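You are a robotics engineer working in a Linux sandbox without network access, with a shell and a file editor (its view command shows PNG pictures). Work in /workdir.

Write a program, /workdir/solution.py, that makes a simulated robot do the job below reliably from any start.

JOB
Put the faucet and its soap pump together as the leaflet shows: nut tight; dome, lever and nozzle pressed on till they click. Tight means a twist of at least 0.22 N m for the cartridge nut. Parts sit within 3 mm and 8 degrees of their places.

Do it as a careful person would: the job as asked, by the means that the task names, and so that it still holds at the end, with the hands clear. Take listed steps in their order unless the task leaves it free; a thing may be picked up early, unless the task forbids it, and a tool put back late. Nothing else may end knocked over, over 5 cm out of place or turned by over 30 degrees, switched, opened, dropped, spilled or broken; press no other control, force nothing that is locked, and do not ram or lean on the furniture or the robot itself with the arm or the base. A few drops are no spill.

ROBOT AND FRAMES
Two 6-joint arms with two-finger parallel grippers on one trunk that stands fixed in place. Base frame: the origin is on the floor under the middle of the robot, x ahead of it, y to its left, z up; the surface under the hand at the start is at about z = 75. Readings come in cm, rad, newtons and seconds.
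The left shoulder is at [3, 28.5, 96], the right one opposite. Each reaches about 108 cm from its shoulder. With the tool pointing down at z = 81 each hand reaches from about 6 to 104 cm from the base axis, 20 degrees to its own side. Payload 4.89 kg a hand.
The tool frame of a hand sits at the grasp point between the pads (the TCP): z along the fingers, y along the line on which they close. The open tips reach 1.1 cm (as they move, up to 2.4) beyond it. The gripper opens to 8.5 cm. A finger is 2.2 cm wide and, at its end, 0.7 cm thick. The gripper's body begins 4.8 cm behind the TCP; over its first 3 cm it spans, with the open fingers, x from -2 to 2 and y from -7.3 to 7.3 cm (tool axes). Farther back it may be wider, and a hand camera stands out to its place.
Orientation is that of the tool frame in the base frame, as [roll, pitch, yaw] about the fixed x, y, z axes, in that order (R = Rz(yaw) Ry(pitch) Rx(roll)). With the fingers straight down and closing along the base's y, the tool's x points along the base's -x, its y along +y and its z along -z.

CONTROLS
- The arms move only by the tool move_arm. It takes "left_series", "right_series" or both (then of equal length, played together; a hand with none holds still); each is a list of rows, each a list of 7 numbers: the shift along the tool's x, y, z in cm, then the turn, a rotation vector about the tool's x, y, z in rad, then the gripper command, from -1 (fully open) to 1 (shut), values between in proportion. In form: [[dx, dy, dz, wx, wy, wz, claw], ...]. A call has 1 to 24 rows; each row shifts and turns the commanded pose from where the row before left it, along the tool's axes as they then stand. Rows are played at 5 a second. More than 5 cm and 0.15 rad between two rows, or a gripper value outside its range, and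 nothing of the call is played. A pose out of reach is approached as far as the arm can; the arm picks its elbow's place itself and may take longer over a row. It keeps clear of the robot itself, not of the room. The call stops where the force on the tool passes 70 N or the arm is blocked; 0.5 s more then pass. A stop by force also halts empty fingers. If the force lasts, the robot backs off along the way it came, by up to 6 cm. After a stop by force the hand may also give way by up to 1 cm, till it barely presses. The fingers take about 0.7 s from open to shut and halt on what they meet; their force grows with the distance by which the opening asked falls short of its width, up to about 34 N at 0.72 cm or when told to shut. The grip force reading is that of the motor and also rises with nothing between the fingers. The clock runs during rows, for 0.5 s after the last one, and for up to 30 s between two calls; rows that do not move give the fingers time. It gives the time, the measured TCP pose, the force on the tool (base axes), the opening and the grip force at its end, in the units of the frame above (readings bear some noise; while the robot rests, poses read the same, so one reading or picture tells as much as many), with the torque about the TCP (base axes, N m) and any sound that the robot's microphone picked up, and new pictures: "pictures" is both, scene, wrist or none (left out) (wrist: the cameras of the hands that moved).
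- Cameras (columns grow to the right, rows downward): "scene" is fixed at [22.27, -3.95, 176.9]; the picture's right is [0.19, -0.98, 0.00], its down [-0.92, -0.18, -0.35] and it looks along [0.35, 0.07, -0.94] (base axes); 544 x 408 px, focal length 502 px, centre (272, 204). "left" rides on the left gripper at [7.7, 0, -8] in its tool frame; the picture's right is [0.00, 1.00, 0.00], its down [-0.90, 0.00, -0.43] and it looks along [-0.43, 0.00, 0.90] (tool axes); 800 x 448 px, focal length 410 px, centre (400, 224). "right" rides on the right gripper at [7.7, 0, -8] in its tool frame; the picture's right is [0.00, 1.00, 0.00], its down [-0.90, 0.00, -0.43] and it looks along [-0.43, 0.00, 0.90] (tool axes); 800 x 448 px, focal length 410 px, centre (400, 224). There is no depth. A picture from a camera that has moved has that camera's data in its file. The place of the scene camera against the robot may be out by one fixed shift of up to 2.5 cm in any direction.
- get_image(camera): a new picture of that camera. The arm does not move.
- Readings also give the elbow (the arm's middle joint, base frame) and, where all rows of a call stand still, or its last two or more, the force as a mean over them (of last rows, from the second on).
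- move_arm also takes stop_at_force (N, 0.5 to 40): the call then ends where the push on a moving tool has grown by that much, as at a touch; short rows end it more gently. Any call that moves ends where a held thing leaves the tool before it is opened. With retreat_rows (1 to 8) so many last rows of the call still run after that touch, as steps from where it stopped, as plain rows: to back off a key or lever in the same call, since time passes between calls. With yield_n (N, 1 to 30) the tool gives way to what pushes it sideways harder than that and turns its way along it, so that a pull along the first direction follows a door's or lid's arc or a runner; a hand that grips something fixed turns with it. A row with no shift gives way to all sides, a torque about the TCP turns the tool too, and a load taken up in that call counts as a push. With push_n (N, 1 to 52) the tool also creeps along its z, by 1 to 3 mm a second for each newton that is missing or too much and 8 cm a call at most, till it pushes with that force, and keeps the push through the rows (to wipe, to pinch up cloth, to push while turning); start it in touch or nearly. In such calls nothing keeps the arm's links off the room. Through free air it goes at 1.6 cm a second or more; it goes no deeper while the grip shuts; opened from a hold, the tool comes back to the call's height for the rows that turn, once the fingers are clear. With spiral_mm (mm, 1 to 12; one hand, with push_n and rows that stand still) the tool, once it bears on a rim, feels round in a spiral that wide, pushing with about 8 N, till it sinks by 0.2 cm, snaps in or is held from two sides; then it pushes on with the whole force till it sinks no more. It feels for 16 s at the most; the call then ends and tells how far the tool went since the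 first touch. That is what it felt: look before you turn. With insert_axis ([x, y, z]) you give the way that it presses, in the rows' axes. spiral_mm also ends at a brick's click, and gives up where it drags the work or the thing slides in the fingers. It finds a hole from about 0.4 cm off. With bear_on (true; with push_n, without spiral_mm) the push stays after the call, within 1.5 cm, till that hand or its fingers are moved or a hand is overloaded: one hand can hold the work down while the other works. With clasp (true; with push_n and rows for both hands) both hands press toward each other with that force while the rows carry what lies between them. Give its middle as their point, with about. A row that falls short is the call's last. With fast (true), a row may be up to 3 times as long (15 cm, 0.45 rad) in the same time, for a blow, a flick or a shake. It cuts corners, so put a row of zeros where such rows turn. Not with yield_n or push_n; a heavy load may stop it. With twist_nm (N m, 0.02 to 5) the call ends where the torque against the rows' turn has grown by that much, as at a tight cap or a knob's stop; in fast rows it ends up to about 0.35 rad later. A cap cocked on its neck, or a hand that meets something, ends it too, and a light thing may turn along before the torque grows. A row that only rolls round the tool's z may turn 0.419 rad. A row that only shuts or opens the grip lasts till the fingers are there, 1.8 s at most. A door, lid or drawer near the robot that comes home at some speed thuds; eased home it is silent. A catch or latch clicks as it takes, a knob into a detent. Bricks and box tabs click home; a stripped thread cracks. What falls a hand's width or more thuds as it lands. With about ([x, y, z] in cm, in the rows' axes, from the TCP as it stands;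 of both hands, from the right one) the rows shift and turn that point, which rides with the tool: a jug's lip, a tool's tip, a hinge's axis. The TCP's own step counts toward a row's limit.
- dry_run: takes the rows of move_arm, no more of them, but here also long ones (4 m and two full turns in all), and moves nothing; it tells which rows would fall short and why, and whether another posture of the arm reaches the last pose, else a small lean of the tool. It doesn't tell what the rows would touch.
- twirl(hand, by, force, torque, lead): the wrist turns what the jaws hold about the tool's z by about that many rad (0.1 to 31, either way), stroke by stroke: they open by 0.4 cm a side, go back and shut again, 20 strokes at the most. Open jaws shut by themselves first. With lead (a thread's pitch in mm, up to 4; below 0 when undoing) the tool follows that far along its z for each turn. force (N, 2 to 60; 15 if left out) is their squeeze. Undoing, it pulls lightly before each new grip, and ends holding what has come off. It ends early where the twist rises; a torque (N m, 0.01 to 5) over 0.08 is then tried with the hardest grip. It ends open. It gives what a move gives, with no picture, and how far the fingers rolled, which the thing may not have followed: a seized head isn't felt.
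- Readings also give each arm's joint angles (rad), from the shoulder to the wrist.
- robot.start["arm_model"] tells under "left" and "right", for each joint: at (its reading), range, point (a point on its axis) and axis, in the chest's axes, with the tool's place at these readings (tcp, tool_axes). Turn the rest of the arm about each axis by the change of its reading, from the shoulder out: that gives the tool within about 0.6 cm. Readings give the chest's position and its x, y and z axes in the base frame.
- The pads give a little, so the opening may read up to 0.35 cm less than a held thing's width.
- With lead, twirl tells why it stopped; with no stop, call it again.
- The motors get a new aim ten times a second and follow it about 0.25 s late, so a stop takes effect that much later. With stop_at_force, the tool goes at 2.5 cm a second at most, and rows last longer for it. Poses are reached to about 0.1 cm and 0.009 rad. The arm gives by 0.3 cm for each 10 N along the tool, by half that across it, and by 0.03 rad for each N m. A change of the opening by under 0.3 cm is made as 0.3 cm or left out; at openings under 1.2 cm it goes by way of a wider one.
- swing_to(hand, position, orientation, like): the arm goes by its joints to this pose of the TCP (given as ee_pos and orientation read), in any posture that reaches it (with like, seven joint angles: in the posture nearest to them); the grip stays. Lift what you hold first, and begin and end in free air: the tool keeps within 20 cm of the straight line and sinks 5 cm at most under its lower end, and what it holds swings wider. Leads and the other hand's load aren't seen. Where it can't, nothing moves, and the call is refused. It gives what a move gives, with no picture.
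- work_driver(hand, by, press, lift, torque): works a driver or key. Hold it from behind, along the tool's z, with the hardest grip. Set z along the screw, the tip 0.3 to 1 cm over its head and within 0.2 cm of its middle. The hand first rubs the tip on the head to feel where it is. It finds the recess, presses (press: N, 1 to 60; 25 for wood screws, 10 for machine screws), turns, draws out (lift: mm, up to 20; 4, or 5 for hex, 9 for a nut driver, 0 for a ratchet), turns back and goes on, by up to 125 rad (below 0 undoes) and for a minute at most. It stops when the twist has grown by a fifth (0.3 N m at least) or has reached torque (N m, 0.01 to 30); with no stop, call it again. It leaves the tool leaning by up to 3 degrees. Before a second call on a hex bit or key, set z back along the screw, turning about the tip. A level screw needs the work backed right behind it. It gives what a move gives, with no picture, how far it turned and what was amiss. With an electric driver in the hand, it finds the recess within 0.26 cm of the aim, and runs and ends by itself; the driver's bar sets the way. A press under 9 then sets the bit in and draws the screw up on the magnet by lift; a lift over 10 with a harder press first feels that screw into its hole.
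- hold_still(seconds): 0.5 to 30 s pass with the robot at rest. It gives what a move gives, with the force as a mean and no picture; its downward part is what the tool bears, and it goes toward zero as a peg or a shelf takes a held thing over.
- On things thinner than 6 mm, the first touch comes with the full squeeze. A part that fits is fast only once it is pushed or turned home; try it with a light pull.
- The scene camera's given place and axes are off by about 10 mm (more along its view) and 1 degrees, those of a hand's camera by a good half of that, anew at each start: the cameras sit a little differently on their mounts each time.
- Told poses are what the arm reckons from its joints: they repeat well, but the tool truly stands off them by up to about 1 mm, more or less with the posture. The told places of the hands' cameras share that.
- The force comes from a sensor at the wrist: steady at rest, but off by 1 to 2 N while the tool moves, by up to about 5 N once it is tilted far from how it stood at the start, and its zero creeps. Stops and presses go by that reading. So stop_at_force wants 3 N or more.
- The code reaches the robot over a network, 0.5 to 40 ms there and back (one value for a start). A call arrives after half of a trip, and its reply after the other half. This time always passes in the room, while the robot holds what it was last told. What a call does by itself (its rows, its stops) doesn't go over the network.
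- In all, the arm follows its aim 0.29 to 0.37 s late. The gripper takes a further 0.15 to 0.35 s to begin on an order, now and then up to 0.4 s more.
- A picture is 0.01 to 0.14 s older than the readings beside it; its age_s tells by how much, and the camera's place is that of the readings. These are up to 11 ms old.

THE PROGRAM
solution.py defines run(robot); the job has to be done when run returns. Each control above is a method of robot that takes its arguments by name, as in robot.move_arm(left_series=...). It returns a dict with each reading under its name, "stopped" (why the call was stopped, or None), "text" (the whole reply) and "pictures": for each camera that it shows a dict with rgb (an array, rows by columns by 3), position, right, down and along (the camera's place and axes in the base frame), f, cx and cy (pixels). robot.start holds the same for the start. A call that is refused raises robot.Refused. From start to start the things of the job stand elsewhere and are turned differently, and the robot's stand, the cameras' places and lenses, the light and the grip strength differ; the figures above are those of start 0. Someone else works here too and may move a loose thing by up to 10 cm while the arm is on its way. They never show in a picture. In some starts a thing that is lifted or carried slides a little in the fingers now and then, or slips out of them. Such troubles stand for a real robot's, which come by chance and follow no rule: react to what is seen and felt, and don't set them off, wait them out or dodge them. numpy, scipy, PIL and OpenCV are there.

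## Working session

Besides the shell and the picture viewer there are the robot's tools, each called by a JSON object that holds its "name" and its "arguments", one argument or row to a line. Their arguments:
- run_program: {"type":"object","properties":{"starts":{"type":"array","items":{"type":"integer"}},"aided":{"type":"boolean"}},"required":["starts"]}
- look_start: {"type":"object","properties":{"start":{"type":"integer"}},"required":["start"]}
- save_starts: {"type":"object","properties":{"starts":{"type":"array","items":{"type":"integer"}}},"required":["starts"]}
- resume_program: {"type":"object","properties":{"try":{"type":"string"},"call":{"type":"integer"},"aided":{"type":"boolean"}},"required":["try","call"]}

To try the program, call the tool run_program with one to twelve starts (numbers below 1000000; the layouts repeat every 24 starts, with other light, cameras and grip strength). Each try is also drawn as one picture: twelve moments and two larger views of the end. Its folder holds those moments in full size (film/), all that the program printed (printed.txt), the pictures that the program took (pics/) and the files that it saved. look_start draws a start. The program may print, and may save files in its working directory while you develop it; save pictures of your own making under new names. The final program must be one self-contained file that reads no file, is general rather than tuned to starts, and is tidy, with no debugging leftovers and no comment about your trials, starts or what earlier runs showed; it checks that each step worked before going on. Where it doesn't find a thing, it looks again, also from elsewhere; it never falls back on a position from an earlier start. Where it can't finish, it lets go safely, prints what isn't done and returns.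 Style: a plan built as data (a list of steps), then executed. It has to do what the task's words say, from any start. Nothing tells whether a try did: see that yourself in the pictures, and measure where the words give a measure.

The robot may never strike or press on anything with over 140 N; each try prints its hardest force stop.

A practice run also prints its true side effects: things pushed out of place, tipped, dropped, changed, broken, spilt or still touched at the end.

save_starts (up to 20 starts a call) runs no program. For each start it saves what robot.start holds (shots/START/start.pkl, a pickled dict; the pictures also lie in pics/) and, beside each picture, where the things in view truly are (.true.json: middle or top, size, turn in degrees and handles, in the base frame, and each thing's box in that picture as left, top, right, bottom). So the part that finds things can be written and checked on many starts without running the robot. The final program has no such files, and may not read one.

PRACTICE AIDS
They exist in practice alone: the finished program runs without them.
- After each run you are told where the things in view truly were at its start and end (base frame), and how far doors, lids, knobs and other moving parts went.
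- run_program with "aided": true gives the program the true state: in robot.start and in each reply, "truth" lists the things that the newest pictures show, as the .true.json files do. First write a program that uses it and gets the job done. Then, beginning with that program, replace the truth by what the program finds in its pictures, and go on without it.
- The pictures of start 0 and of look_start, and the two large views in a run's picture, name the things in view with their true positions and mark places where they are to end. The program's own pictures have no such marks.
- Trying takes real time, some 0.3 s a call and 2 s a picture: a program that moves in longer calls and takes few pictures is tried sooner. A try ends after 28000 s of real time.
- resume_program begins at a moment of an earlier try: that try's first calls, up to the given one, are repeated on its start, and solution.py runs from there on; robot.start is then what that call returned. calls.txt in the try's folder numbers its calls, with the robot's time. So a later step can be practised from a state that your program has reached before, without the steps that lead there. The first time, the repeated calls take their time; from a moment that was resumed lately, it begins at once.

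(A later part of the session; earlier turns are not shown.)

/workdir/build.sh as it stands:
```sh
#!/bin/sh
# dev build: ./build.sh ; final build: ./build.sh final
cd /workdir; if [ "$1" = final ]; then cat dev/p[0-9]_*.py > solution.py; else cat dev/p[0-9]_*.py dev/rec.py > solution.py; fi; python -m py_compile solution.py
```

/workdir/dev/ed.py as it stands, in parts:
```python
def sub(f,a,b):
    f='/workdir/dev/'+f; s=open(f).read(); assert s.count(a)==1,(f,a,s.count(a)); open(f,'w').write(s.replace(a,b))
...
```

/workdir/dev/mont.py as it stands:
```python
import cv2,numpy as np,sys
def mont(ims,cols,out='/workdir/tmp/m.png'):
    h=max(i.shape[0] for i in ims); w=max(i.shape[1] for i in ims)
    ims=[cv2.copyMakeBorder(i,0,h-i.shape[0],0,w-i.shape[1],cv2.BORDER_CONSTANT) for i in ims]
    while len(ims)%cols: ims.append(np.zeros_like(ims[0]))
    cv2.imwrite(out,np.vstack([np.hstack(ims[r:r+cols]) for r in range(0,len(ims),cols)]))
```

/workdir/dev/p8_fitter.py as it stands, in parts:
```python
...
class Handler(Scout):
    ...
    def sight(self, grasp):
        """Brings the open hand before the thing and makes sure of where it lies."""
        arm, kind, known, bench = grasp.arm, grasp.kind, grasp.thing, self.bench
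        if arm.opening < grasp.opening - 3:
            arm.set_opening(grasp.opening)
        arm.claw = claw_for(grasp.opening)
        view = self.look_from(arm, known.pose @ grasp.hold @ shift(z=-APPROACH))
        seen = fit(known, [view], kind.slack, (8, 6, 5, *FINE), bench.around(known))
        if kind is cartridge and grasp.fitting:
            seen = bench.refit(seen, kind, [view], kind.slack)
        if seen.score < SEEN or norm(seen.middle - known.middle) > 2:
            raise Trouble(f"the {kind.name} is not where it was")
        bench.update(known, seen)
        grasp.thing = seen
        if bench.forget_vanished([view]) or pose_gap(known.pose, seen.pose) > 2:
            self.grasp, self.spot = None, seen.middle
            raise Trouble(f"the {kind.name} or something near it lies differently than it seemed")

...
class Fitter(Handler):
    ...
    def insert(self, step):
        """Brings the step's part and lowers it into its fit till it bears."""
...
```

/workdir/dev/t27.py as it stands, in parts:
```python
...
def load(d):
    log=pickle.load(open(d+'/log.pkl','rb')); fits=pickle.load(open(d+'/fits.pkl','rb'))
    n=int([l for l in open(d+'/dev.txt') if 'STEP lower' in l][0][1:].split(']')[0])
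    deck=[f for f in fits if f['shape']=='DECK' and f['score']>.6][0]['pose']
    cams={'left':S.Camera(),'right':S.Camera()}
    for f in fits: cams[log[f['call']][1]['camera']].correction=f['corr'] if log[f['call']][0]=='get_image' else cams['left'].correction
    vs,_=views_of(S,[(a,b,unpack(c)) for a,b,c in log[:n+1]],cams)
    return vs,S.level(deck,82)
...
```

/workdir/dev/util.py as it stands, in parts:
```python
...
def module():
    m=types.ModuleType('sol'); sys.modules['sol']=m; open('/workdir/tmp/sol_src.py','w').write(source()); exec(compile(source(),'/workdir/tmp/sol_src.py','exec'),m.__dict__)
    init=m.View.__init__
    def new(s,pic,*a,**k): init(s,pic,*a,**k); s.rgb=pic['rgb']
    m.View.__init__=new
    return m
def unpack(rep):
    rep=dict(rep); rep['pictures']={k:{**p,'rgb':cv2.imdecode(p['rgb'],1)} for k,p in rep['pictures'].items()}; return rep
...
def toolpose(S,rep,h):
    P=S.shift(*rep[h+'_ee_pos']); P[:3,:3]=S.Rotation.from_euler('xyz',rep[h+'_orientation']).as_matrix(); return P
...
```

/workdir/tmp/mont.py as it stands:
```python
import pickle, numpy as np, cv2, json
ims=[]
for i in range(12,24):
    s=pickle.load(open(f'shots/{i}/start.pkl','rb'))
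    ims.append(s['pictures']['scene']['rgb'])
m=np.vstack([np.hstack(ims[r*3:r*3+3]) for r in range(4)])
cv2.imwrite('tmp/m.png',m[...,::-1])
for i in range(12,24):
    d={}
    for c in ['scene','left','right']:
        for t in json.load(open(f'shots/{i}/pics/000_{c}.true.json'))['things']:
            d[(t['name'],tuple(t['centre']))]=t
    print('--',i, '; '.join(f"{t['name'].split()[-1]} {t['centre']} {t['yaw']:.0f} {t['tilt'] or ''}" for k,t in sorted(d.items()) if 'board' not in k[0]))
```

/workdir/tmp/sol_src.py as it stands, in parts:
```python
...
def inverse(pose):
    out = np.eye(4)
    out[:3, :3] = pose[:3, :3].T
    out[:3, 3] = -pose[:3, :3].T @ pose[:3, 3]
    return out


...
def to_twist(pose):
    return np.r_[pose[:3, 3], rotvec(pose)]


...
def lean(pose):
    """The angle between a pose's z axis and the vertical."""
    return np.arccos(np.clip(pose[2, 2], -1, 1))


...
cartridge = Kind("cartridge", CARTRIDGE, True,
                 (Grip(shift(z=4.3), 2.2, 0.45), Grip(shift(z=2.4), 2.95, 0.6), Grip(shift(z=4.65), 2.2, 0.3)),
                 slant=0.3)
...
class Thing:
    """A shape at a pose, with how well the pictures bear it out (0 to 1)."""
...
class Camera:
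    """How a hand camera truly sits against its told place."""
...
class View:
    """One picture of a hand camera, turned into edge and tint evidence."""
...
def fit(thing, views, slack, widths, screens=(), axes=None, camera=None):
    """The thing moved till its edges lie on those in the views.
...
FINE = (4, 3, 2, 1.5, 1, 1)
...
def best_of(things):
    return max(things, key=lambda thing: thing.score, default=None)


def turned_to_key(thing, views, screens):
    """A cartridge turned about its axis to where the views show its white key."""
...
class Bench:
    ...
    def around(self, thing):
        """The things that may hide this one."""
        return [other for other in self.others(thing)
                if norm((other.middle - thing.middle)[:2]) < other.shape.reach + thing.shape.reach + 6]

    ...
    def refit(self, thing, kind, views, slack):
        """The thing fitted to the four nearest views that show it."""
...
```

View /workdir/tmp/m.png

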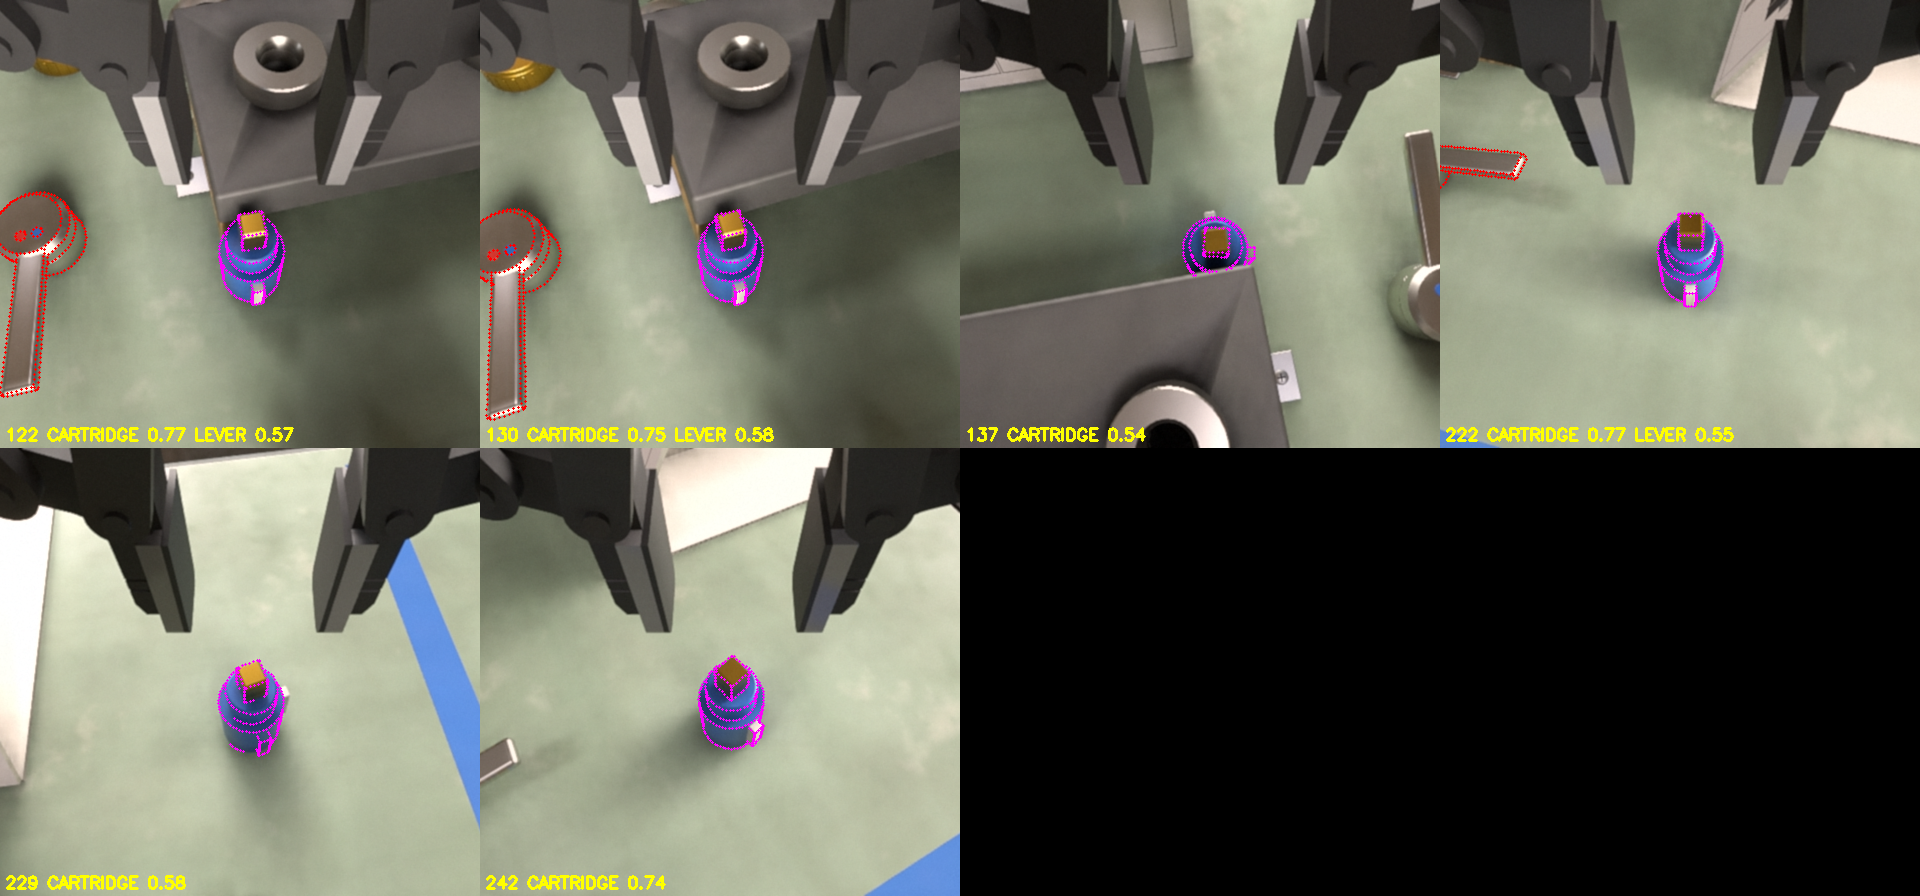

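```bash
cd /workdir; grep -n "def turned_to_key" -A32 dev/p*.py | cut -d- -f3- | cut -c1-130; grep -n "def pose_gap" -A5 dev/p*.py; grep -n "CARTRIDGE\b" dev/p2_models.py | head; sed -n '/^\[220\]/,/^\[272\]/p' runs/029_start82/dev.txt | cut -c1-150 | head -50
```

```text
dev/p5_bench.py:19:def turned_to_key(thing, views, screens):
    """A cartridge turned about its axis to where the views show its white key."""
    key = np.array([(1.68, y, z) for y in (-0.1, 0.1) for z in np.linspace(1.1, 2.8, 5)])
    body = Thing(Shape(thing.shape.solids[:1]), thing.pose)
    yaws, scores = np.arange(-36, 36) * np.pi / 36, []
    for yaw in yaws:
        points, beyond = (carry(thing.pose @ turn(Z, yaw), key + out * X) for out in (0, 0.6))
        white = []
        for view in views:
            seen = points[view.shows(points, (body, *screens)) & view.shows(beyond, screens)]
            on_body = body.hides(1.3 * seen - 0.3 * view.eye, view.eye)
            white += list(np.maximum(view.tint_at(seen, PLAIN) - 1.5 * view.tint_at(seen, BENCH) * ~on_body, 0))
        scores.append((sum(white) + 0.6 + 0.4 * np.exp(-(yaw / 0.15) ** 2)) / (len(white) + 3))
    yaw = yaws[np.argmax(ndimage.gaussian_filter1d(scores, 1.0, mode="wrap"))]
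    return Thing(thing.shape, thing.pose @ turn(Z, yaw))


class Bench:
    """What is known of the workplace."""

    def __init__(self, deck):
        self.deck = deck
        self.leaflet = None
        self.loose = {}         # thing: kind
        self.fitted = []
        self.outline = None     # the bench's corners in the deck's frame
        self.clutter = cKDTree(np.zeros((1, 3)))

    @property
    def fixed(self):
        stand = [Thing(LEAFLET_STAND, self.leaflet.pose)] if self.leaflet else []
        return [self.deck, Thing(DECK_FEET, self.deck.pose), *stand, *self.fitted]

dev/p4_arm.py:28:def pose_gap(a, b):
dev/p4_arm.py-29-    """How far two poses are apart, a turn counting as it would move a point 10 cm out."""
dev/p4_arm.py-30-    return norm(to_twist(inverse(a) @ b) * [1, 1, 1, 10, 10, 10])
dev/p4_arm.py-31-
dev/p4_arm.py-32-
dev/p4_arm.py-33-def claw_for(opening):
28:CARTRIDGE = Shape([Round(0, 3.6, 1.47, tint=BLUE), Round(3.6, 4.95, 1.1, tint=BLUE),
114:cartridge = Kind("cartridge", CARTRIDGE, True,
[220] EXAMINE cartridge at [ 86.39 -32.67  78.11] -> 0.65 [ 86.33 -33.05  78.17] lean 0.0 cpu 12
[220] CHOOSE cartridge right cost 3.7 at [ 86.3  -32.88  74.93] open 1.4 grip 0 slant 0.0 goal [67. -7. 87.] 0.0 spin 0.0 slide [0. 0.] cpu 0.2
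[222]   fit CARTRIDGE 0.77 moved [-0.02 -0.01 -0.  ] [0.  0.3 0.4] in deck [-19.67  26.41  -7.08]
[222]   fit CARTRIDGE 0.75 moved [-0.01 -0.01 -0.  ] [-0.   0.   0.1] in deck [-19.66  26.4   -7.08]
[222]   fit CARTRIDGE 0.58 moved [-0.01 -0.01 -0.  ] [-0.  -0.   2.1] in deck [-19.67  26.39  -7.09]
[222]   fit LEVER 0.55 moved [-0.03 -0.03 -0.  ] [-0.  -0.  -0.1] in deck [-2.31 24.11 -7.04]
[222]   fit CARTRIDGE 0.57 moved [-0.   -0.01 -0.  ] [ 0.  -0.   0.5] in deck [-19.68  26.38  -7.09]
[222] TROUBLE the cartridge or something near it lies differently than it seemed
[227] CHOOSE cartridge right cost 3.1 at [ 86.29 -32.84  74.91] open 1.4 grip 0 slant 0.0 goal [67. -7. 87.] 0.0 spin 0.0 slide [0. 0.] cpu 0.1
[229]   fit CARTRIDGE 0.57 moved [-0.02  0.03 -0.01] [-0.1  0.1 12.1] in deck [-19.69  26.42  -7.09]
[229]   fit CARTRIDGE 0.58 moved [-0.   -0.01 -0.  ] [ 0.  -0.   8.6] in deck [-19.69  26.41  -7.09]
[229]   fit CARTRIDGE 0.54 moved [-0.    0.   -0.01] [ -0.   -0.  -12.5] in deck [-19.69  26.41  -7.1 ]
[229]   fit CARTRIDGE 0.58 moved [ 0.01 -0.02 -0.  ] [-0.   0.  -1.2] in deck [-19.71  26.42  -7.1 ]
[229] TROUBLE the cartridge or something near it lies differently than it seemed
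[233] CHOOSE cartridge right cost 3.7 at [ 86.31 -32.87  74.9 ] open 1.4 grip 0 slant 0.0 goal [67. -7. 87.] 0.0 spin 15.0 slide [0. 0.] cpu 0.2
[235]   fit CARTRIDGE 0.6 moved [-0.05  0.02  0.  ] [ -0.2   0.2 -15.6] in deck [-19.64  26.43  -7.1 ]
[235]   fit CARTRIDGE 0.54 moved [-0.01 -0.02 -0.01] [ 0.   0.1 -4.6] in deck [-19.64  26.45  -7.11]
[235]   fit CARTRIDGE 0.7 moved [-0.01 -0.    0.  ] [ -0.2  -0.2 -18. ] in deck [-19.63  26.45  -7.11]
[235]   fit LEVER 0.64 moved [-0.03 -0.02 -0.  ] [ 0.  -0.  -0.5] in deck [-2.3  24.11 -7.03]
[235]   fit CARTRIDGE 0.75 moved [ 0.02 -0.01 -0.  ] [ 0.  -0.  -0.5] in deck [-19.62  26.46  -7.11]
[235] TROUBLE the cartridge or something near it lies differently than it seemed
[239] CHOOSE cartridge right cost 4.1 at [ 86.25 -32.9   74.89] open 1.4 grip 0 slant 0.0 goal [67. -7. 87.] 0.0 spin -45.0 slide [0. 0.] cpu 0.3
[242]   fit CARTRIDGE 0.74 moved [-0.02  0.08 -0.02] [ 0.4  0.3 -1.7] in deck [-19.7   26.4   -7.12]
[242] TROUBLE the cartridge is not where it was
[247]   fit CARTRIDGE 0.1 moved [-0.14  0.06  0.16] [ 2.9 -1.2  3.8] in deck [-21.22  37.13  -5.68]
[247]   fit CARTRIDGE 0.17 moved [ 0.23  0.2  -0.04] [ 2.4 -4.  -6.5] in deck [-21.27  36.83  -5.74]
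[247]   fit CARTRIDGE 0.1 moved [ 0.05  0.16 -0.34] [ 2.2 -0.7 -0.3] in deck [-16.4   36.9   -5.69]
[247]   fit CARTRIDGE 0.15 moved [-0.31  0.08 -0.06] [ 0.3  4.  -1.5] in deck [-16.36  36.62  -5.53]
[253] EXAMINE cartridge at [ 86.35 -33.07  78.36] -> 0.64 [ 86.34 -33.06  78.21] lean 0.0 cpu 12
[253] CHOOSE cartridge right cost 4.4 at [ 86.32 -32.89  74.96] open 1.4 grip 0 slant 0.0 goal [67. -7. 87.] 0.0 spin 45.0 slide [0. 0.] cpu 0.2
[255]   fit CARTRIDGE 0.77 moved [-0.04 -0.05 -0.  ] [-0.3  0.2 -1.8] in deck [-19.64  26.41  -7.04]
[255] TROUBLE the cartridge is not where it was
[260]   fit CARTRIDGE 0.09 moved [ 0.09  0.12 -0.19] [ 2.5  0.7 -1.5] in deck [-16.21  37.12  -5.68]
[260]   fit CARTRIDGE 0.14 moved [-0.01  0.04  0.04] [-0.   1.  -2.7] in deck [-16.25  37.15  -5.71]
[266] EXAMINE cartridge at [ 86.34 -33.06  78.22] -> 0.64 [ 86.32 -33.04  78.23] lean 0.0 cpu 10
[266] CHOOSE cartridge right cost 5.2 at [ 86.3  -32.87  74.99] open 1.4 grip 0 slant 0.0 goal [67. -7. 87.] 0.0 spin 0.0 slide [0. 0.] cpu 0.4
[268]   fit CARTRIDGE 0.78 moved [-0.   -0.03 -0.01] [-0.1  0.3  0.3] in deck [-19.65  26.42  -7.02]
[268]   fit CARTRIDGE 0.77 moved [-0.01 -0.01 -0.01] [-0.  0. -0.] in deck [-19.64  26.42  -7.02]
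[268]   fit CARTRIDGE 0.77 moved [-0.01 -0.   -0.  ] [-0.1  0.2  5.1] in deck [-19.63  26.41  -7.03]
[268]   fit LEVER 0.55 moved [-0.04 -0.02 -0.  ] [-0. -0. -0.] in deck [-2.29 24.1  -7.04]
[268]   fit CARTRIDGE 0.78 moved [-0.01 -0.   -0.  ] [ 0.  -0.   0.1] in deck [-19.63  26.4   -7.03]
[270] move_arm r 13 {'stop_at_force': 5.0} pos [86.24, -32.94, 82.7] F [-0.1, 0.7, 0.5] w 3.48 0.0 
[271] move_arm r 5 {'stop_at_force': 5.0} pos [86.28, -32.91, 81.24] F [0.1, 0.6, 0.2] w 3.48 0.0 
[272]   fit CARTRIDGE 0.7 moved [-0.03 -0.   -0.03] [ 0.1  0.1 -0.4] in deck [-19.62  26.38  -7.06]
```

```bash
cd /workdir; sed -n '/def others/,/def refit/p' dev/p5_bench.py; grep -n "def share_of" -B1 -A10 dev/p3_vision.py; grep -n "def shows" -A10 dev/p3_vision.py;  grep -n "def tint_at" -A14 dev/p3_vision.py; cat dev/util.py
```

```text
    def others(self, thing=None):
        return [other for other in (*self.fixed, *self.loose) if other is not thing]

    def around(self, thing):
        """The things that may hide this one."""
        return [other for other in self.others(thing)
                if norm((other.middle - thing.middle)[:2]) < other.shape.reach + thing.shape.reach + 6]

    def area(self, xs=(-36, 34), ys=(-42, 56)):
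        corners = carry(self.deck.pose, [(x, y, 0) for x in xs for y in ys])
        return corners.min(0), corners.max(0)

    def find_leaflet(self, views):
        atlas = Atlas(views, *self.area((-36, -8), (-25, 25)), [self.deck], rim=23)
        yaws = heading(self.deck.pose[:3, 0]) + np.arange(-0.3, 0.31, 0.02)
        found = best_of(fit(Thing(LEAFLET, foot.pose), views, [1, 3, 0.01, 0.001, 0.001, 0.05], (10, 8, 6, 4, 3, 2),
                            [self.deck]) for foot in atlas.search(LEAFLET_FOOT, [shift(z=TABLE)], yaws, 5))
        self.leaflet = found if found.score > 0.25 else None

    def refit(self, thing, kind, views, slack):
102-
103:    def share_of(self, thing, screens=()):
104-        return self.shows(thin(thing.skin, 40), screens).mean()
105-
106-    def tint_at(self, points, tints):
107-        pixels = np.rint(self.project(points)).astype(int)
108-        return self.tints[pixels[:, 1], pixels[:, 0], tints] / 255
109-
110-    def outline(self, thing, screens=()):
111-        """The thing's edge samples that show here, in its own frame."""
112-        points, directions = thing.shape.edges(carry(inverse(thing.pose), self.eye))
113-        seen = self.shows(carry(thing.pose, points), screens)
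95:    def shows(self, points, screens=()):
96-        """Which points lie in the picture, behind neither the fingers nor a screen."""
97-        seen = self.holds(self.project(points))
98-        for screen in (self.fingers, *screens):
99-            if seen.any():
100-                seen[seen] = ~screen.hides(points[seen], self.eye)
101-        return seen
102-
103-    def share_of(self, thing, screens=()):
104-        return self.shows(thin(thing.skin, 40), screens).mean()
105-
106:    def tint_at(self, points, tints):
107-        pixels = np.rint(self.project(points)).astype(int)
108-        return self.tints[pixels[:, 1], pixels[:, 0], tints] / 255
109-
110-    def outline(self, thing, screens=()):
111-        """The thing's edge samples that show here, in its own frame."""
112-        points, directions = thing.shape.edges(carry(inverse(thing.pose), self.eye))
113-        seen = self.shows(carry(thing.pose, points), screens)
114-        return points[seen], directions[seen]
115-
116-    def match(self, points, directions, width):
117-        """For edge samples: their picture normals, the offsets of the edges near them, and trust in those."""
118-        pixels = self.project(points)
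119-        along = self.project(points + 0.01 * directions) - pixels
120-        normals = np.c_[-along[:, 1], along[:, 0]] / (norm(along)[:, None] + 1e-12)
import sys,glob,pickle,json,time,types; sys.path.insert(0,'/workdir/dev')
from mont import mont
import numpy as np,cv2
np.set_printoptions(precision=2,suppress=True,linewidth=200)
def source(): return ''.join(open(f).read() for f in sorted(glob.glob('/workdir/dev/p[0-9]_*.py')))
def module():
    m=types.ModuleType('sol'); sys.modules['sol']=m; open('/workdir/tmp/sol_src.py','w').write(source()); exec(compile(source(),'/workdir/tmp/sol_src.py','exec'),m.__dict__)
    init=m.View.__init__
    def new(s,pic,*a,**k): init(s,pic,*a,**k); s.rgb=pic['rgb']
    m.View.__init__=new
    return m
def unpack(rep):
    rep=dict(rep); rep['pictures']={k:{**p,'rgb':cv2.imdecode(p['rgb'],1)} for k,p in rep['pictures'].items()}; return rep
def loadlog(run): return [(n,k,unpack(r)) for n,k,r in pickle.load(open(glob.glob(f'/workdir/runs/{run}*/log.pkl')[0],'rb'))]
def toolpose(S,rep,h):
    P=S.shift(*rep[h+'_ee_pos']); P[:3,:3]=S.Rotation.from_euler('xyz',rep[h+'_orientation']).as_matrix(); return P
def views_of(S,log,cams=None):
    cams=cams or {'left':S.Camera(),'right':S.Camera()}; out=[]; last=log[0][2]
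    for i,(n,k,r) in enumerate(log[1:],1):
        if 'left_ee_pos' in r: last=r
        for h,p in r['pictures'].items():
            if h!='scene':
                v=S.View(p,cams[h],toolpose(S,last,h),last[h+'_grip_width']); v.hand=h; v.call=i; v.truth=r.get('truth'); out.append(v)
    return out,cams
def overlay(S,v,things,crop=None,size=390,screens=()):
    im=np.ascontiguousarray(v.rgb[...,::-1]); M=np.array([[1.,0,0],[0,1,0]])
    if crop is not None:
        t=things[0]; c=v.project(t.middle); w=crop*v.focal/S.norm(t.middle-v.eye); s=size/(2*w)
        M=np.array([[-s,0,s*(c[0]+w)],[0,-s,s*(c[1]+w)]]); im=cv2.warpAffine(im,M,(size,size),flags=cv2.INTER_CUBIC)
    else: im=im.copy()
    for k,t in enumerate(things):
        P,_=v.outline(t,screens)
        for q in v.project(S.carry(t.pose,P))@M[:,:2].T+M[:,2]: cv2.circle(im,(int(round(q[0])),int(round(q[1]))),0 if crop is None else 1,[(255,0,255),(0,0,255),(255,255,0)][k%3],-1)
    return im
def truth_things(S,truth):
    """Things from a truth list (spout pose approximate)."""
    out={}
    shapes={'bearing ring':'RING','swivel spout':'SPOUT','faucet cartridge':'CARTRIDGE','soap pump':'PUMP','cartridge nut':'NUT','dome cover':'DOME','faucet lever':'LEVER','pump nozzle':'NOZZLE','spout rest':'SPOUT_REST','pump block':'PUMP_BLOCK'}
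    mids={'SPOUT':(7.35,0,4.2),'LEVER':(3.05,0,1.95),'NOZZLE':(2.25,0,1.2),'CARTRIDGE':(0.17,0,3.24)}
    for t in truth:
        if t['name'] in shapes:
            n=shapes[t['name']]; sh=getattr(S,n); m=mids.get(n,(0,0,t['size'][2]/2))
            P=S.shift(*t['centre'])@S.turn(S.Z,np.radians(t['yaw']-90))@S.turn(S.Y,np.radians(t.get('tilt',0)))@S.shift(*-np.array(m,float))
            out[n+('2' if n in out else '')]=S.Thing(sh,P); out[list(out)[-1]].tilt=t.get('tilt',0)
    return out
def load009(S,st):
    log=[(n,k,unpack(r)) for n,k,r in pickle.load(open(f'/workdir/runs/009_start{st}/log.pkl','rb'))]
    cal=pickle.load(open(f'/workdir/tmp/cal009_{st}.pkl','rb'))
    vs,cams=views_of(S,log)
    for h in cams: cams[h].correction=cal['cam'][h]
    truth=[]
    for l in [log[0][2]['truth']]+[v.truth or [] for v in vs]:
        for t in l:
            if not any(u['name']==t['name'] and np.linalg.norm(np.subtract(u['centre'],t['centre']))<1 for u in truth): truth.append(t)
    return vs,S.Thing(S.DECK,cal['deck']['right']),truth
def fitdims(S,make,par,cases,widths=(5,3,2,1.5,1,1),fixed=(),prior=.5):
    """make(**par)->solids ; cases: list of (pose, views, screens)"""
    par=dict(par); keys=[k for k in par if k not in fixed]
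    def pts(par,eye):
        sol=make(**par); runs=[r for so in sol for r in so.edges(eye,.3)]
        return sol,np.vstack([r[0] for r in runs]),np.vstack([r[1] for r in runs])
    for w in widths:
        A=[];B=[]
        for pose,views,screens in cases:
            for v in views:
                eye=S.carry(S.inverse(pose),v.eye); sol,P,D=pts(par,eye)
                vis=~S.Shape(sol,step=3).hides(P,eye); vis[vis]=v.shows(S.carry(pose,P[vis]),screens)
                if vis.sum()<3: continue
                Pw=S.carry(pose,P[vis]); n,r,tr=v.match(Pw,D[vis]@pose[:3,:3].T,w); uv=v.project(Pw); J=[]
                for k in keys:
                    for e in (1e-4,-1e-4):
                        _,P2,_=pts({**par,k:par[k]+e},eye)
                        if len(P2)==len(P): break
                    J.append(((v.project(S.carry(pose,P2[vis]))-uv)*n).sum(1)/e)
                ww=np.sqrt(tr/(tr+.3)); A.append(np.array(J).T*ww[:,None]); B.append(r*ww)
        A=np.vstack(A);B=np.concatenate(B)
        dx=np.linalg.solve(A.T@A+np.eye(len(keys))*(w/prior)**2*4,A.T@B)
        for k,d in zip(keys,dx): par[k]+=d
    print({k:round(float(v),2) for k,v in par.items()},'rms',B.std().round(2)); return par
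```

```bash
cd /workdir; cat dev/ed.py; python - <<'E'
import sys; sys.path.insert(0,'dev')
from ed import *
sub('p8_fitter.py','''        seen = fit(known, [view], kind.slack, (8, 6, 5, *FINE), bench.around(known))
        if kind is cartridge and grasp.fitting:
            seen = bench.refit(seen, kind, [view], kind.slack)
''','''        screens = bench.around(known)
        seen = fit(known, [view], kind.slack, (8, 6, 5, *FINE), screens)
        if kind is cartridge:
            seen = best_of([seen, fit(turned_to_key(seen, [view], screens), [view], kind.slack, (6, 5, *FINE), screens)])
''')
E
grep -n "refit(" dev/p*.py
cat > dev/t29.py <<'E'
from util import *
S=module()
n=0
for d in sorted(glob.glob('/workdir/runs/02[4-9]_start*')):
    try: log=pickle.load(open(d+'/log.pkl','rb')); fits=pickle.load(open(d+'/fits.pkl','rb'))
    except Exception: continue
    txt=open(d+'/dev.txt').read().split('\n')
    chooses=[int(l[1:l.index(']')]) for l in txt if 'CHOOSE cartridge ' in l and 'nut' not in l]
    done=set()
    for c0 in chooses:
        fs=[f for f in fits if f['call']>c0 and f['shape']=='CARTRIDGE']
        if not fs or fs[0]['call'] in done or fs[0]['call']>c0+6: continue
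        f=fs[0]; c=f['call']; done.add(c)
        nn,k,r=log[c]; r=unpack(r); h=k['camera']; last=[x[2] for x in log[:c] if 'left_ee_pos' in x[2]][-1]
        cam=S.Camera(); cam.correction=f['corr']
        v=S.View(r['pictures'][h],cam,toolpose(S,last,h),last[h+'_grip_width'])
        screens=[S.Thing(getattr(S,a),p) for a,p in f['screens'] if a]
        seen=S.Thing(S.CARTRIDGE,f['pose']); seen.score=f['score']
        t=S.turned_to_key(seen,[v],screens); o=S.fit(t,[v],S.cartridge.slack,(6,5,*S.FINE),screens)
        ang=lambda a: np.degrees(S.to_twist(S.inverse(seen.pose)@a.pose)[5]).round()
        print(d[-11:],c,'lean',np.degrees(S.lean(seen.pose)).round(),'first',round(seen.score,2),'key',ang(t),'->',ang(o),round(o.score,2))
E
python dev/t29.py
```

```text
def sub(f,a,b):
    f='/workdir/dev/'+f; s=open(f).read(); assert s.count(a)==1,(f,a,s.count(a)); open(f,'w').write(s.replace(a,b))
def between(f,start,end,b):
    """replaces from the start marker up to (not including) the end marker"""
    f='/workdir/dev/'+f; s=open(f).read(); assert s.count(start)==1,(f,start,s.count(start)); i=s.index(start); j=len(s) if end is None else s.index(end,i+1); open(f,'w').write(s[:i]+b+s[j:])
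dev/p5_bench.py:71:    def refit(self, thing, kind, views, slack):
dev/p5_bench.py:110:            found = best_of(self.refit(place, kind, views, kind.slack) for place in places)
dev/p5_bench.py:120:        return list(filter(self.bears, (self.refit(place, kind, views, LOOSELY) for place in places)))
dev/p7_scout.py:111:        hinted = [bench.refit(Thing(kind.shape, pose), kind, views, kind.slack) for pose in hints
dev/p7_scout.py:123:        places += [bench.refit(Thing(kind.shape, pose), kind, views, kind.slack) for pose in hints]
024_start31 160 lean 0.0 first 0.82 key 0.0 -> -0.0 0.82
024_start43 102 lean 1.0 first 0.74 key 0.0 -> -0.0 0.75
024_start46 123 lean 1.0 first 0.78 key 5.0 -> -0.0 0.79
024_start47 101 lean 0.0 first 0.55 key 130.0 -> 127.0 0.8
024_start47 107 lean 0.0 first 0.82 key 0.0 -> 0.0 0.83
024_start47 119 lean 0.0 first 0.79 key 170.0 -> 178.0 0.76
028_start48 136 lean 0.0 first 0.85 key 0.0 -> -0.0 0.85
028_start49 128 lean 0.0 first 0.8 key -5.0 -> -0.0 0.81
028_start50 145 lean 0.0 first 0.74 key 5.0 -> 0.0 0.76
028_start51 97 lean 1.0 first 0.77 key 0.0 -> -0.0 0.79
028_start53 65 lean 0.0 first 0.77 key -5.0 -> -0.0 0.77
028_start53 124 lean 1.0 first 0.84 key 0.0 -> 0.0 0.84
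028_start54 100 lean 0.0 first 0.73 key 0.0 -> -0.0 0.74
028_start55 142 lean 0.0 first 0.75 key 0.0 -> -0.0 0.76
028_start55 155 lean 1.0 first 0.75 key -5.0 -> 0.0 0.75
028_start56 63 lean 0.0 first 0.68 key 0.0 -> 1.0 0.74
028_start56 97 lean 1.0 first 0.75 key 5.0 -> 0.0 0.76
028_start57 67 lean 1.0 first 0.81 key -5.0 -> -0.0 0.81
028_start57 125 lean 0.0 first 0.81 key 0.0 -> 0.0 0.82
028_start57 138 lean 0.0 first 0.81 key -5.0 -> -0.0 0.81
028_start58 125 lean 1.0 first 0.79 key 0.0 -> 0.0 0.8
028_start59 102 lean 0.0 first 0.74 key 0.0 -> -0.0 0.75
029_start52 144 lean 0.0 first 0.79 key -140.0 -> -157.0 0.65
029_start74 171 lean 0.0 first 0.73 key 5.0 -> 0.0 0.76
029_start76 128 lean 0.0 first 0.74 key -5.0 -> -0.0 0.74
029_start76 134 lean 0.0 first 0.52 key 130.0 -> 125.0 0.77
029_start76 140 lean 1.0 first 0.75 key -10.0 -> 0.0 0.75
029_start76 163 lean 92.0 first 0.65 key -20.0 -> -20.0 0.58
029_start76 183 lean 1.0 first 0.74 key 0.0 -> 0.0 0.74
029_start76 190 lean 0.0 first 0.62 key -90.0 -> -89.0 0.73
029_start76 197 lean 0.0 first 0.7 key -5.0 -> -0.0 0.71
029_start76 209 lean 0.0 first 0.76 key 0.0 -> 0.0 0.77
029_start79 141 lean 0.0 first 0.84 key 0.0 -> -0.0 0.84
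029_start79 154 lean 1.0 first 0.79 key -5.0 -> 0.0 0.79
029_start81 67 lean 1.0 first 0.73 key 0.0 -> 0.0 0.73
029_start81 128 lean 0.0 first 0.76 key -5.0 -> -0.0 0.77
029_start82 122 lean 0.0 first 0.62 key 155.0 -> 151.0 0.76
029_start82 130 lean 0.0 first 0.75 key 0.0 -> -0.0 0.76
029_start82 137 lean 1.0 first 0.54 key -20.0 -> -8.0 0.56
029_start82 163 lean 0.0 first 0.76 key 0.0 -> 0.0 0.76
029_start82 170 lean 1.0 first 0.56 key 100.0 -> 101.0 0.67
029_start82 196 lean 1.0 first 0.71 key 0.0 -> -0.0 0.71
029_start82 222 lean 0.0 first 0.77 key 0.0 -> -0.0 0.77
029_start82 229 lean 0.0 first 0.57 key 90.0 -> 100.0 0.72
029_start82 235 lean 0.0 first 0.6 key -80.0 -> -102.0 0.74
029_start82 242 lean 0.0 first 0.74 key -5.0 -> -0.0 0.75
029_start82 255 lean 0.0 first 0.77 key -5.0 -> -0.0 0.77
029_start82 268 lean 0.0 first 0.78 key 0.0 -> 0.0 0.78
```

```bash
cd /workdir; python dev/show.py 029_start52 144 && cp tmp/m.png tmp/a.png; python dev/show.py 024_start47 119 && cp tmp/m.png tmp/b.png; python -c "
import cv2,numpy as np
a=cv2.imread('tmp/a.png');b=cv2.imread('tmp/b.png');cv2.imwrite('tmp/m.png',np.hstack([a,b]))"; sed -n 188,470p dev/p8_fitter.py
```

```text
class Fitter(Handler):
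    """Carries out the steps of the plan and checks each one."""

    def __init__(self, robot):
        super().__init__(robot)
        self.clicks_before = 0

    def seat(self, step):
        return self.bench.deck.pose @ step.seat

    def goals(self, step):
        return any_of(*(self.seat(step) @ turn(Z, spin) for spin in ([0] if step.kind.keyed else SPINS[::2])))

    def hints(self, step):
        """Where the step's part may have come to rest on its way into its place."""
        heights = (0, 0.6, 1.5, 2.5, 4, 6.5)
        spins = np.arange(-5, 6) * 0.12 if step.kind in (spout, nozzle) else ()
        return ([shift(z=z) @ self.seat(step) for z in heights if z < step.mouth - step.seat[2, 3] + 0.7]
                + [self.seat(step) @ turn(Z, spin) for spin in spins if spin])

    def sits(self, thing, step, above=0.35):
        """Whether the thing is seen square in the step's place, at most so far above it."""
        error = inverse(self.seat(step)) @ thing.pose
        turned = step.kind in (lever, nozzle) and abs(heading(error[:3, 0])) > 0.14
        return (thing.score > SEEN and norm(error[:2, 3]) < 0.35 and -0.35 < error[2, 3] < above
                and lean(error) < 0.09 and not turned)

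    def in_place(self, step, above):
        """Makes sure that the step's part is known; returns it if it already lies in its place."""
        for enough in (LIKELY, SEEN):
            if not self.bench.of_kind(step.kind):
                self.look_everywhere({step.kind: self.hints(step)}, enough)
        if not self.bench.of_kind(step.kind):
            raise Lost(f"the {step.kind.name} was not found")
        return next((thing for thing in self.bench.of_kind(step.kind) if self.sits(thing, step, above)), None)

    def best_way(self, planner, step, detour):
        """The grasp that fits the step's part, or one that lays it down better if that is worth the detour."""
        things = self.bench.of_kind(step.kind)
        best = planner.choose(things, step.kind, self.goals(step), fitting=True)
        for thing in things:
            if best is None or best.cost > 10 + detour:
                fitted_spout = [Thing(SPOUT, self.bench.deck.pose @ SPOUT_SEAT)]
                aside = planner.choose([thing], step.kind, planner.resting_places(thing, step.kind, fitted_spout))
                if aside and (best is None or aside.cost + detour < best.cost):
                    best = aside
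        return best

    def swing_spout_aside(self, step, bar):
        """Swivels the fitted spout if that opens a way to the step's part below the bar."""
        seat = self.bench.deck.pose @ SPOUT_SEAT
        for thing in self.bench.fitted_as(spout):
            best = bar, None
            for goal in (seat @ turn(Z, spin) for spin in (0, -1.2, 1.2)):
                grasp = self.best_way(Planner(self.bench.supposing(thing, Thing(SPOUT, goal)), self.arms), step, 2)
                best = cheapest(best, (grasp.cost, goal) if grasp else best)
            if best[1] is not None:
                self.swivel(thing, spout, best[1])
                return True
        return False

    def take_for(self, step):
        """Takes the step's part by its fitting grip; one that lies badly is first laid down better."""
        for detour in (2, 10, 20, 30, 40):
            self.spot = self.bench.of_kind(step.kind)[0].middle
            grasp = self.best_way(self.planner, step, detour)
            if (not grasp or grasp.cost > 20) and self.swing_spout_aside(step, grasp.cost - 6 if grasp else np.inf):
                continue
            if not grasp:
                break
            self.fetch(grasp)
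            if grasp.fitting:
                return grasp
            self.set_down(grasp)
        self.bench.forget(self.bench.of_kind(step.kind)[0])
        raise Trouble(f"there is no way to take the {step.kind.name}")

    def insert(self, step):
        """Brings the step's part and lowers it into its fit till it bears."""
        grasp = self.take_for(step)
        arm = grasp.arm
        mouth, hover = (height - step.seat[2, 3] for height in (step.mouth, step.clear + 1.2))
        for _ in range(2):
            seated = self.line_up(grasp, hover)
            end = seated[2, 3]
            if not arm.feel(shift(z=mouth + 0.35) @ seated):
                arm.feel(shift(z=step.depth) @ seated)
            if arm.height > end + step.rest:
                arm.press(9, spiral_mm=3)
            if step.rest < arm.height - end < mouth - 0.3:
                arm.feel(arm.at_height(end + step.depth))
            if arm.height <= end + step.rest:
                return grasp
            if arm.feel(arm.at_height(end + hover), force=12):
                break
        raise Trouble(f"the {step.kind.name} does not go into its place")

    def inspect(self, arm, step):
        """The step's part in its place, as the hand's camera sees it; it is noted as loose there."""
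        bench, view, nominal = self.bench, arm.look(), Thing(step.kind.shape, self.seat(step))
        for thing in bench.of_kind(step.kind):
            if overlaps(thing, [nominal]) or norm(thing.middle - nominal.middle) < 1.5:
                bench.forget(thing)
        seated, raised = (fit(Thing(nominal.shape, shift(z=z) @ nominal.pose), [view], [0.2, 0.2, 0.3, 0.04, 0.04, 0.1],
                              (8, 6, *FINE), bench.around(nominal)) for z in (0, 0.6))
        thing = bench.judged(raised if raised.score > seated.score + 0.06 else seated, [view], bench.around(nominal))
        if thing.score > SEEN:
            bench.loose[thing] = step.kind
        return thing

    def leave(self, arm, step):
        self.let_go(arm)
        return self.inspect(arm, step)

    def verify(self, thing, step):
        """The step's part, looked at from several sides if one look has not shown it in its place."""
        if not self.sits(thing, step):
            self.bench.forget(thing)
            thing = self.examine(step.kind, thing.middle, self.hints(step))
            if thing.score < SEEN:
                raise Trouble(f"the {step.kind.name} is not seen in its place")
            self.bench.loose[thing] = step.kind
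        return thing

    def accept(self, thing, step):
        self.bench.forget(thing)
        twist = heading((inverse(self.seat(step)) @ thing.pose)[:3, 0])
        self.bench.fitted.append(Thing(thing.shape, self.seat(step) @ turn(Z, twist), thing.score))

    def clicked(self):
        return sum(arm.clicks for arm in self.arms) > self.clicks_before

    def press_on_top(self, thing, step, *forces):
        """Presses a part into its place with the fingertips, which cannot slide as the pads may."""
        opening = step.straddle
        top = self.seat(step) @ shift(z=thing.shape.skin[:, 2].max())
        hand = DOWN @ turn(Y, step.slant) @ shift(1.1 * np.sign(step.slant), 0, -tip_reach(opening))
        arm, tool = self.planner.hand_over(thing, top, hand, opening)
        arm.set_opening(opening)
        self.move(arm, shift(z=step.mouth - step.seat[2, 3] + 1.2) @ tool)
        arm.feel(shift(z=-0.3) @ tool)
        for force in forces:
            if not self.clicked():
                arm.press(force)
        self.bench.forget(thing)
        arm.back_off(APPROACH)
        return self.inspect(arm, step)

    def stuck(self, step):
        """The step's part if it hangs short of its place where the fingertips can push it on."""
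        for thing in self.bench.of_kind(step.kind):
            x, y, z = (inverse(self.seat(step)) @ thing.pose)[:3, 3]
            if step.straddle and np.hypot(x, y) < 0.5 and 0.35 <= z < step.mouth - step.seat[2, 3]:
                return thing
        return None

    def slide_in(self, step):
        thing = self.in_place(step, 0.35) or self.stuck(step) or self.leave(self.insert(step).arm, step)
        if thing is self.stuck(step):
            thing = self.press_on_top(thing, step, 10)
        thing = self.verify(thing, step)
        if not self.sits(thing, step):
            raise Trouble(f"the {step.kind.name} does not sit right")
        self.accept(thing, step)

    def screw_on(self, step):
        thing = self.in_place(step, step.rest + 0.1) or self.leave(self.insert(step).arm, step)
        if not self.sits(thing, step, step.rest + 0.1):
            raise Trouble(f"the {step.kind.name} does not sit square on the thread")
        thing.pose = shift(*self.seat(step)[:2, 3], thing.pose[2, 3])
        arm = self.take_in_place(thing, step.kind, thing.pose).arm
        tight = any(arm.twirl(25.0, TIGHT) for _ in range(3))
        thing = self.verify(self.leave(arm, step), step)
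        if tight and not self.sits(thing, step):
            self.take_in_place(thing, step.kind, thing.pose).arm.twirl(-8.0, 3 * TIGHT)
        if not (tight and self.sits(thing, step)):
            raise Trouble(f"the {step.kind.name} did not screw down tight")
        self.accept(thing, step)

    def snap_on(self, step):
        thing = self.in_place(step, step.rest + 0.2)
        if thing and not self.clicked():
            thing = self.press_on_top(thing, step, *SNAP)
        if not self.clicked():
            arm = self.insert(step).arm
            if not self.clicked():
                arm.press(22)
            thing = self.leave(arm, step)
        if not self.clicked() and self.sits(thing, step, step.rest + 0.2):
            thing = self.press_on_top(thing, step, *SNAP)
        if not (thing and self.clicked()):
            raise Trouble(f"the {step.kind.name} did not click into its place")
        self.accept(thing, step)

    def swivel(self, thing, kind, goal):
        """Turns a fitted part about its axis."""
        grasp = self.take_in_place(thing, kind, goal, fitting=False)
        twist, hand = heading((inverse(goal) @ grasp.thing.pose)[:3, 0]), inverse(goal) @ grasp.arm.pose
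        grasp.arm.follow(*(goal @ turn(Z, -share * twist) @ hand for share in np.linspace(1 / 16, 1, 16)))
        self.bench.update(grasp.thing, Thing(thing.shape, goal))
        self.let_go(grasp.arm)

    def turn_to_front(self, step):
        """Looks at a fitted part that swivels and, if need be, turns it to the front."""
        bench, seat = self.bench, self.seat(step)
        for tolerance in (0.18, 0.24, 0.3):
            known, = bench.fitted_as(step.kind)
            thing = bench.swivelled(known, self.close_views(known.middle))
            if thing.score < SEEN:
                raise Trouble(f"the {step.kind.name} is not seen in its place")
            bench.update(known, thing)
            if abs(heading((inverse(seat) @ thing.pose)[:3, 0])) * max(thing.shape.middle[0], 2.6) < tolerance:
                return
            self.swivel(thing, step.kind, seat)
        raise Trouble(f"the {step.kind.name} does not turn to the front")

    def make_room(self, step):
        """Moves away the parts that the fitted spout would bar."""
        bench, barrier = self.bench, Thing(SPOUT, self.seat(step))
        to_come = {later.kind: later for later in PLAN[PLAN.index(step):] if later.kind is not spout}
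        for thing, kind in list(bench.loose.items()):
            if kind not in to_come or cKDTree(barrier.skin[:, :2]).query(thing.pose[:2, 3])[0] > 11:
                continue
            cover = next(iter(bench.of_kind(spout)), None)
            later = Planner(bench.supposing(cover, barrier), self.arms)
            then = later.choose([thing], kind, self.goals(to_come[kind]), fitting=True)
            bar = min(then.cost - 1, 30) if then else 30
            if bar < 7:
                continue
            places = self.planner.resting_places(thing, kind, [barrier])
            now = self.planner.choose([thing], kind, places)
            if cover and (not now or now.cost > 12):
                freed = Planner(bench.supposing(cover), self.arms).choose([thing], kind, places)
                if freed and freed.cost + 2 < min(bar, now.cost if now else bar):
                    self.set_aside(cover, spout, [barrier, thing])
                    now = freed
            if now and now.cost < bar:
                self.set_aside(thing, kind, [barrier])

    def recover(self, step):
        """Frees the hands and looks afresh at where the work was."""
        hints = {step.kind: self.hints(step)} if step.mouth else {}
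        worked = self.grasp
        self.empty_hands()
        if worked:
            hints.setdefault(worked.kind, []).append(worked.thing.pose)
            self.spot = worked.arm.pose[:3, 3]
        if self.spot is not None:
            self.look_around(self.spot, hints)

    def carry_out(self, step):
        self.clicks_before = sum(arm.clicks for arm in self.arms)
        for attempt in range(1, ATTEMPTS + 1):
            try:
                if attempt > 1:
                    self.recover(step)
                return step.action(self, step)
            except Trouble as trouble:
                if attempt == ATTEMPTS or isinstance(trouble, Lost):
                    raise
```

View /workdir/tmp/m.png

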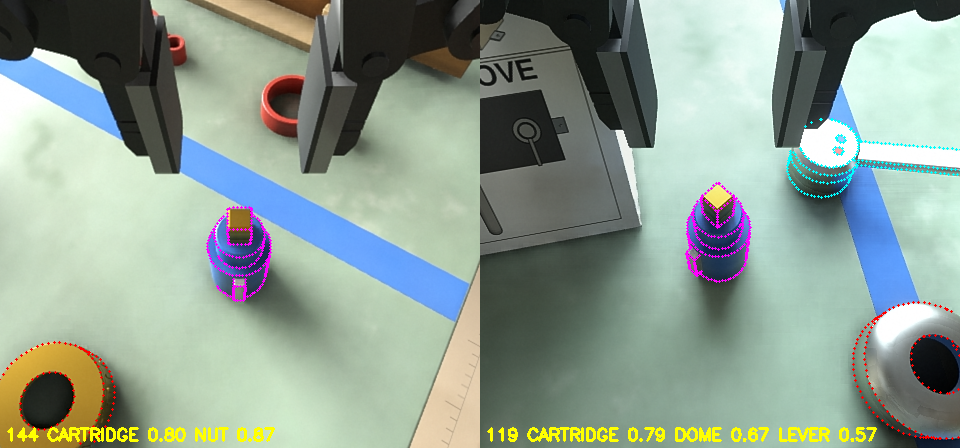

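```bash
cd /workdir; python - <<'E'
import sys; sys.path.insert(0,'dev')
from ed import *
sub('p8_fitter.py','''            seen = best_of([seen, fit(turned_to_key(seen, [view], screens), [view], kind.slack, (6, 5, *FINE), screens)])
''','''            turned = fit(turned_to_key(seen, [view], screens), [view], kind.slack, (6, 5, *FINE), screens)
            seen = turned if turned.score > seen.score + 0.05 else seen
''')
E
./build.sh; python dev/names.py; grep -n "\.around(" dev/p*.py
```

```text
long lines []
dev/p5_bench.py:73:        screens = self.around(thing)
dev/p5_bench.py:94:        slack, screens = (0.05, 0.05, 0.05, 0.005, 0.005, 0.2), self.around(known)
dev/p5_bench.py:161:            screens = self.around(thing)
dev/p6_planner.py:140:            cost += weight * np.mean(np.any([other.hides(skin, eye) for other in self.bench.around(thing)], axis=0))
dev/p8_fitter.py:23:        screens = bench.around(known)
dev/p8_fitter.py:46:        view, screens = arm.look(), self.bench.around(thing)
dev/p8_fitter.py:294:                              (8, 6, *FINE), bench.around(nominal)) for z in (0, 0.6))
dev/p8_fitter.py:295:        thing = bench.judged(raised if raised.score > seated.score + 0.06 else seated, [view], bench.around(nominal))
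```

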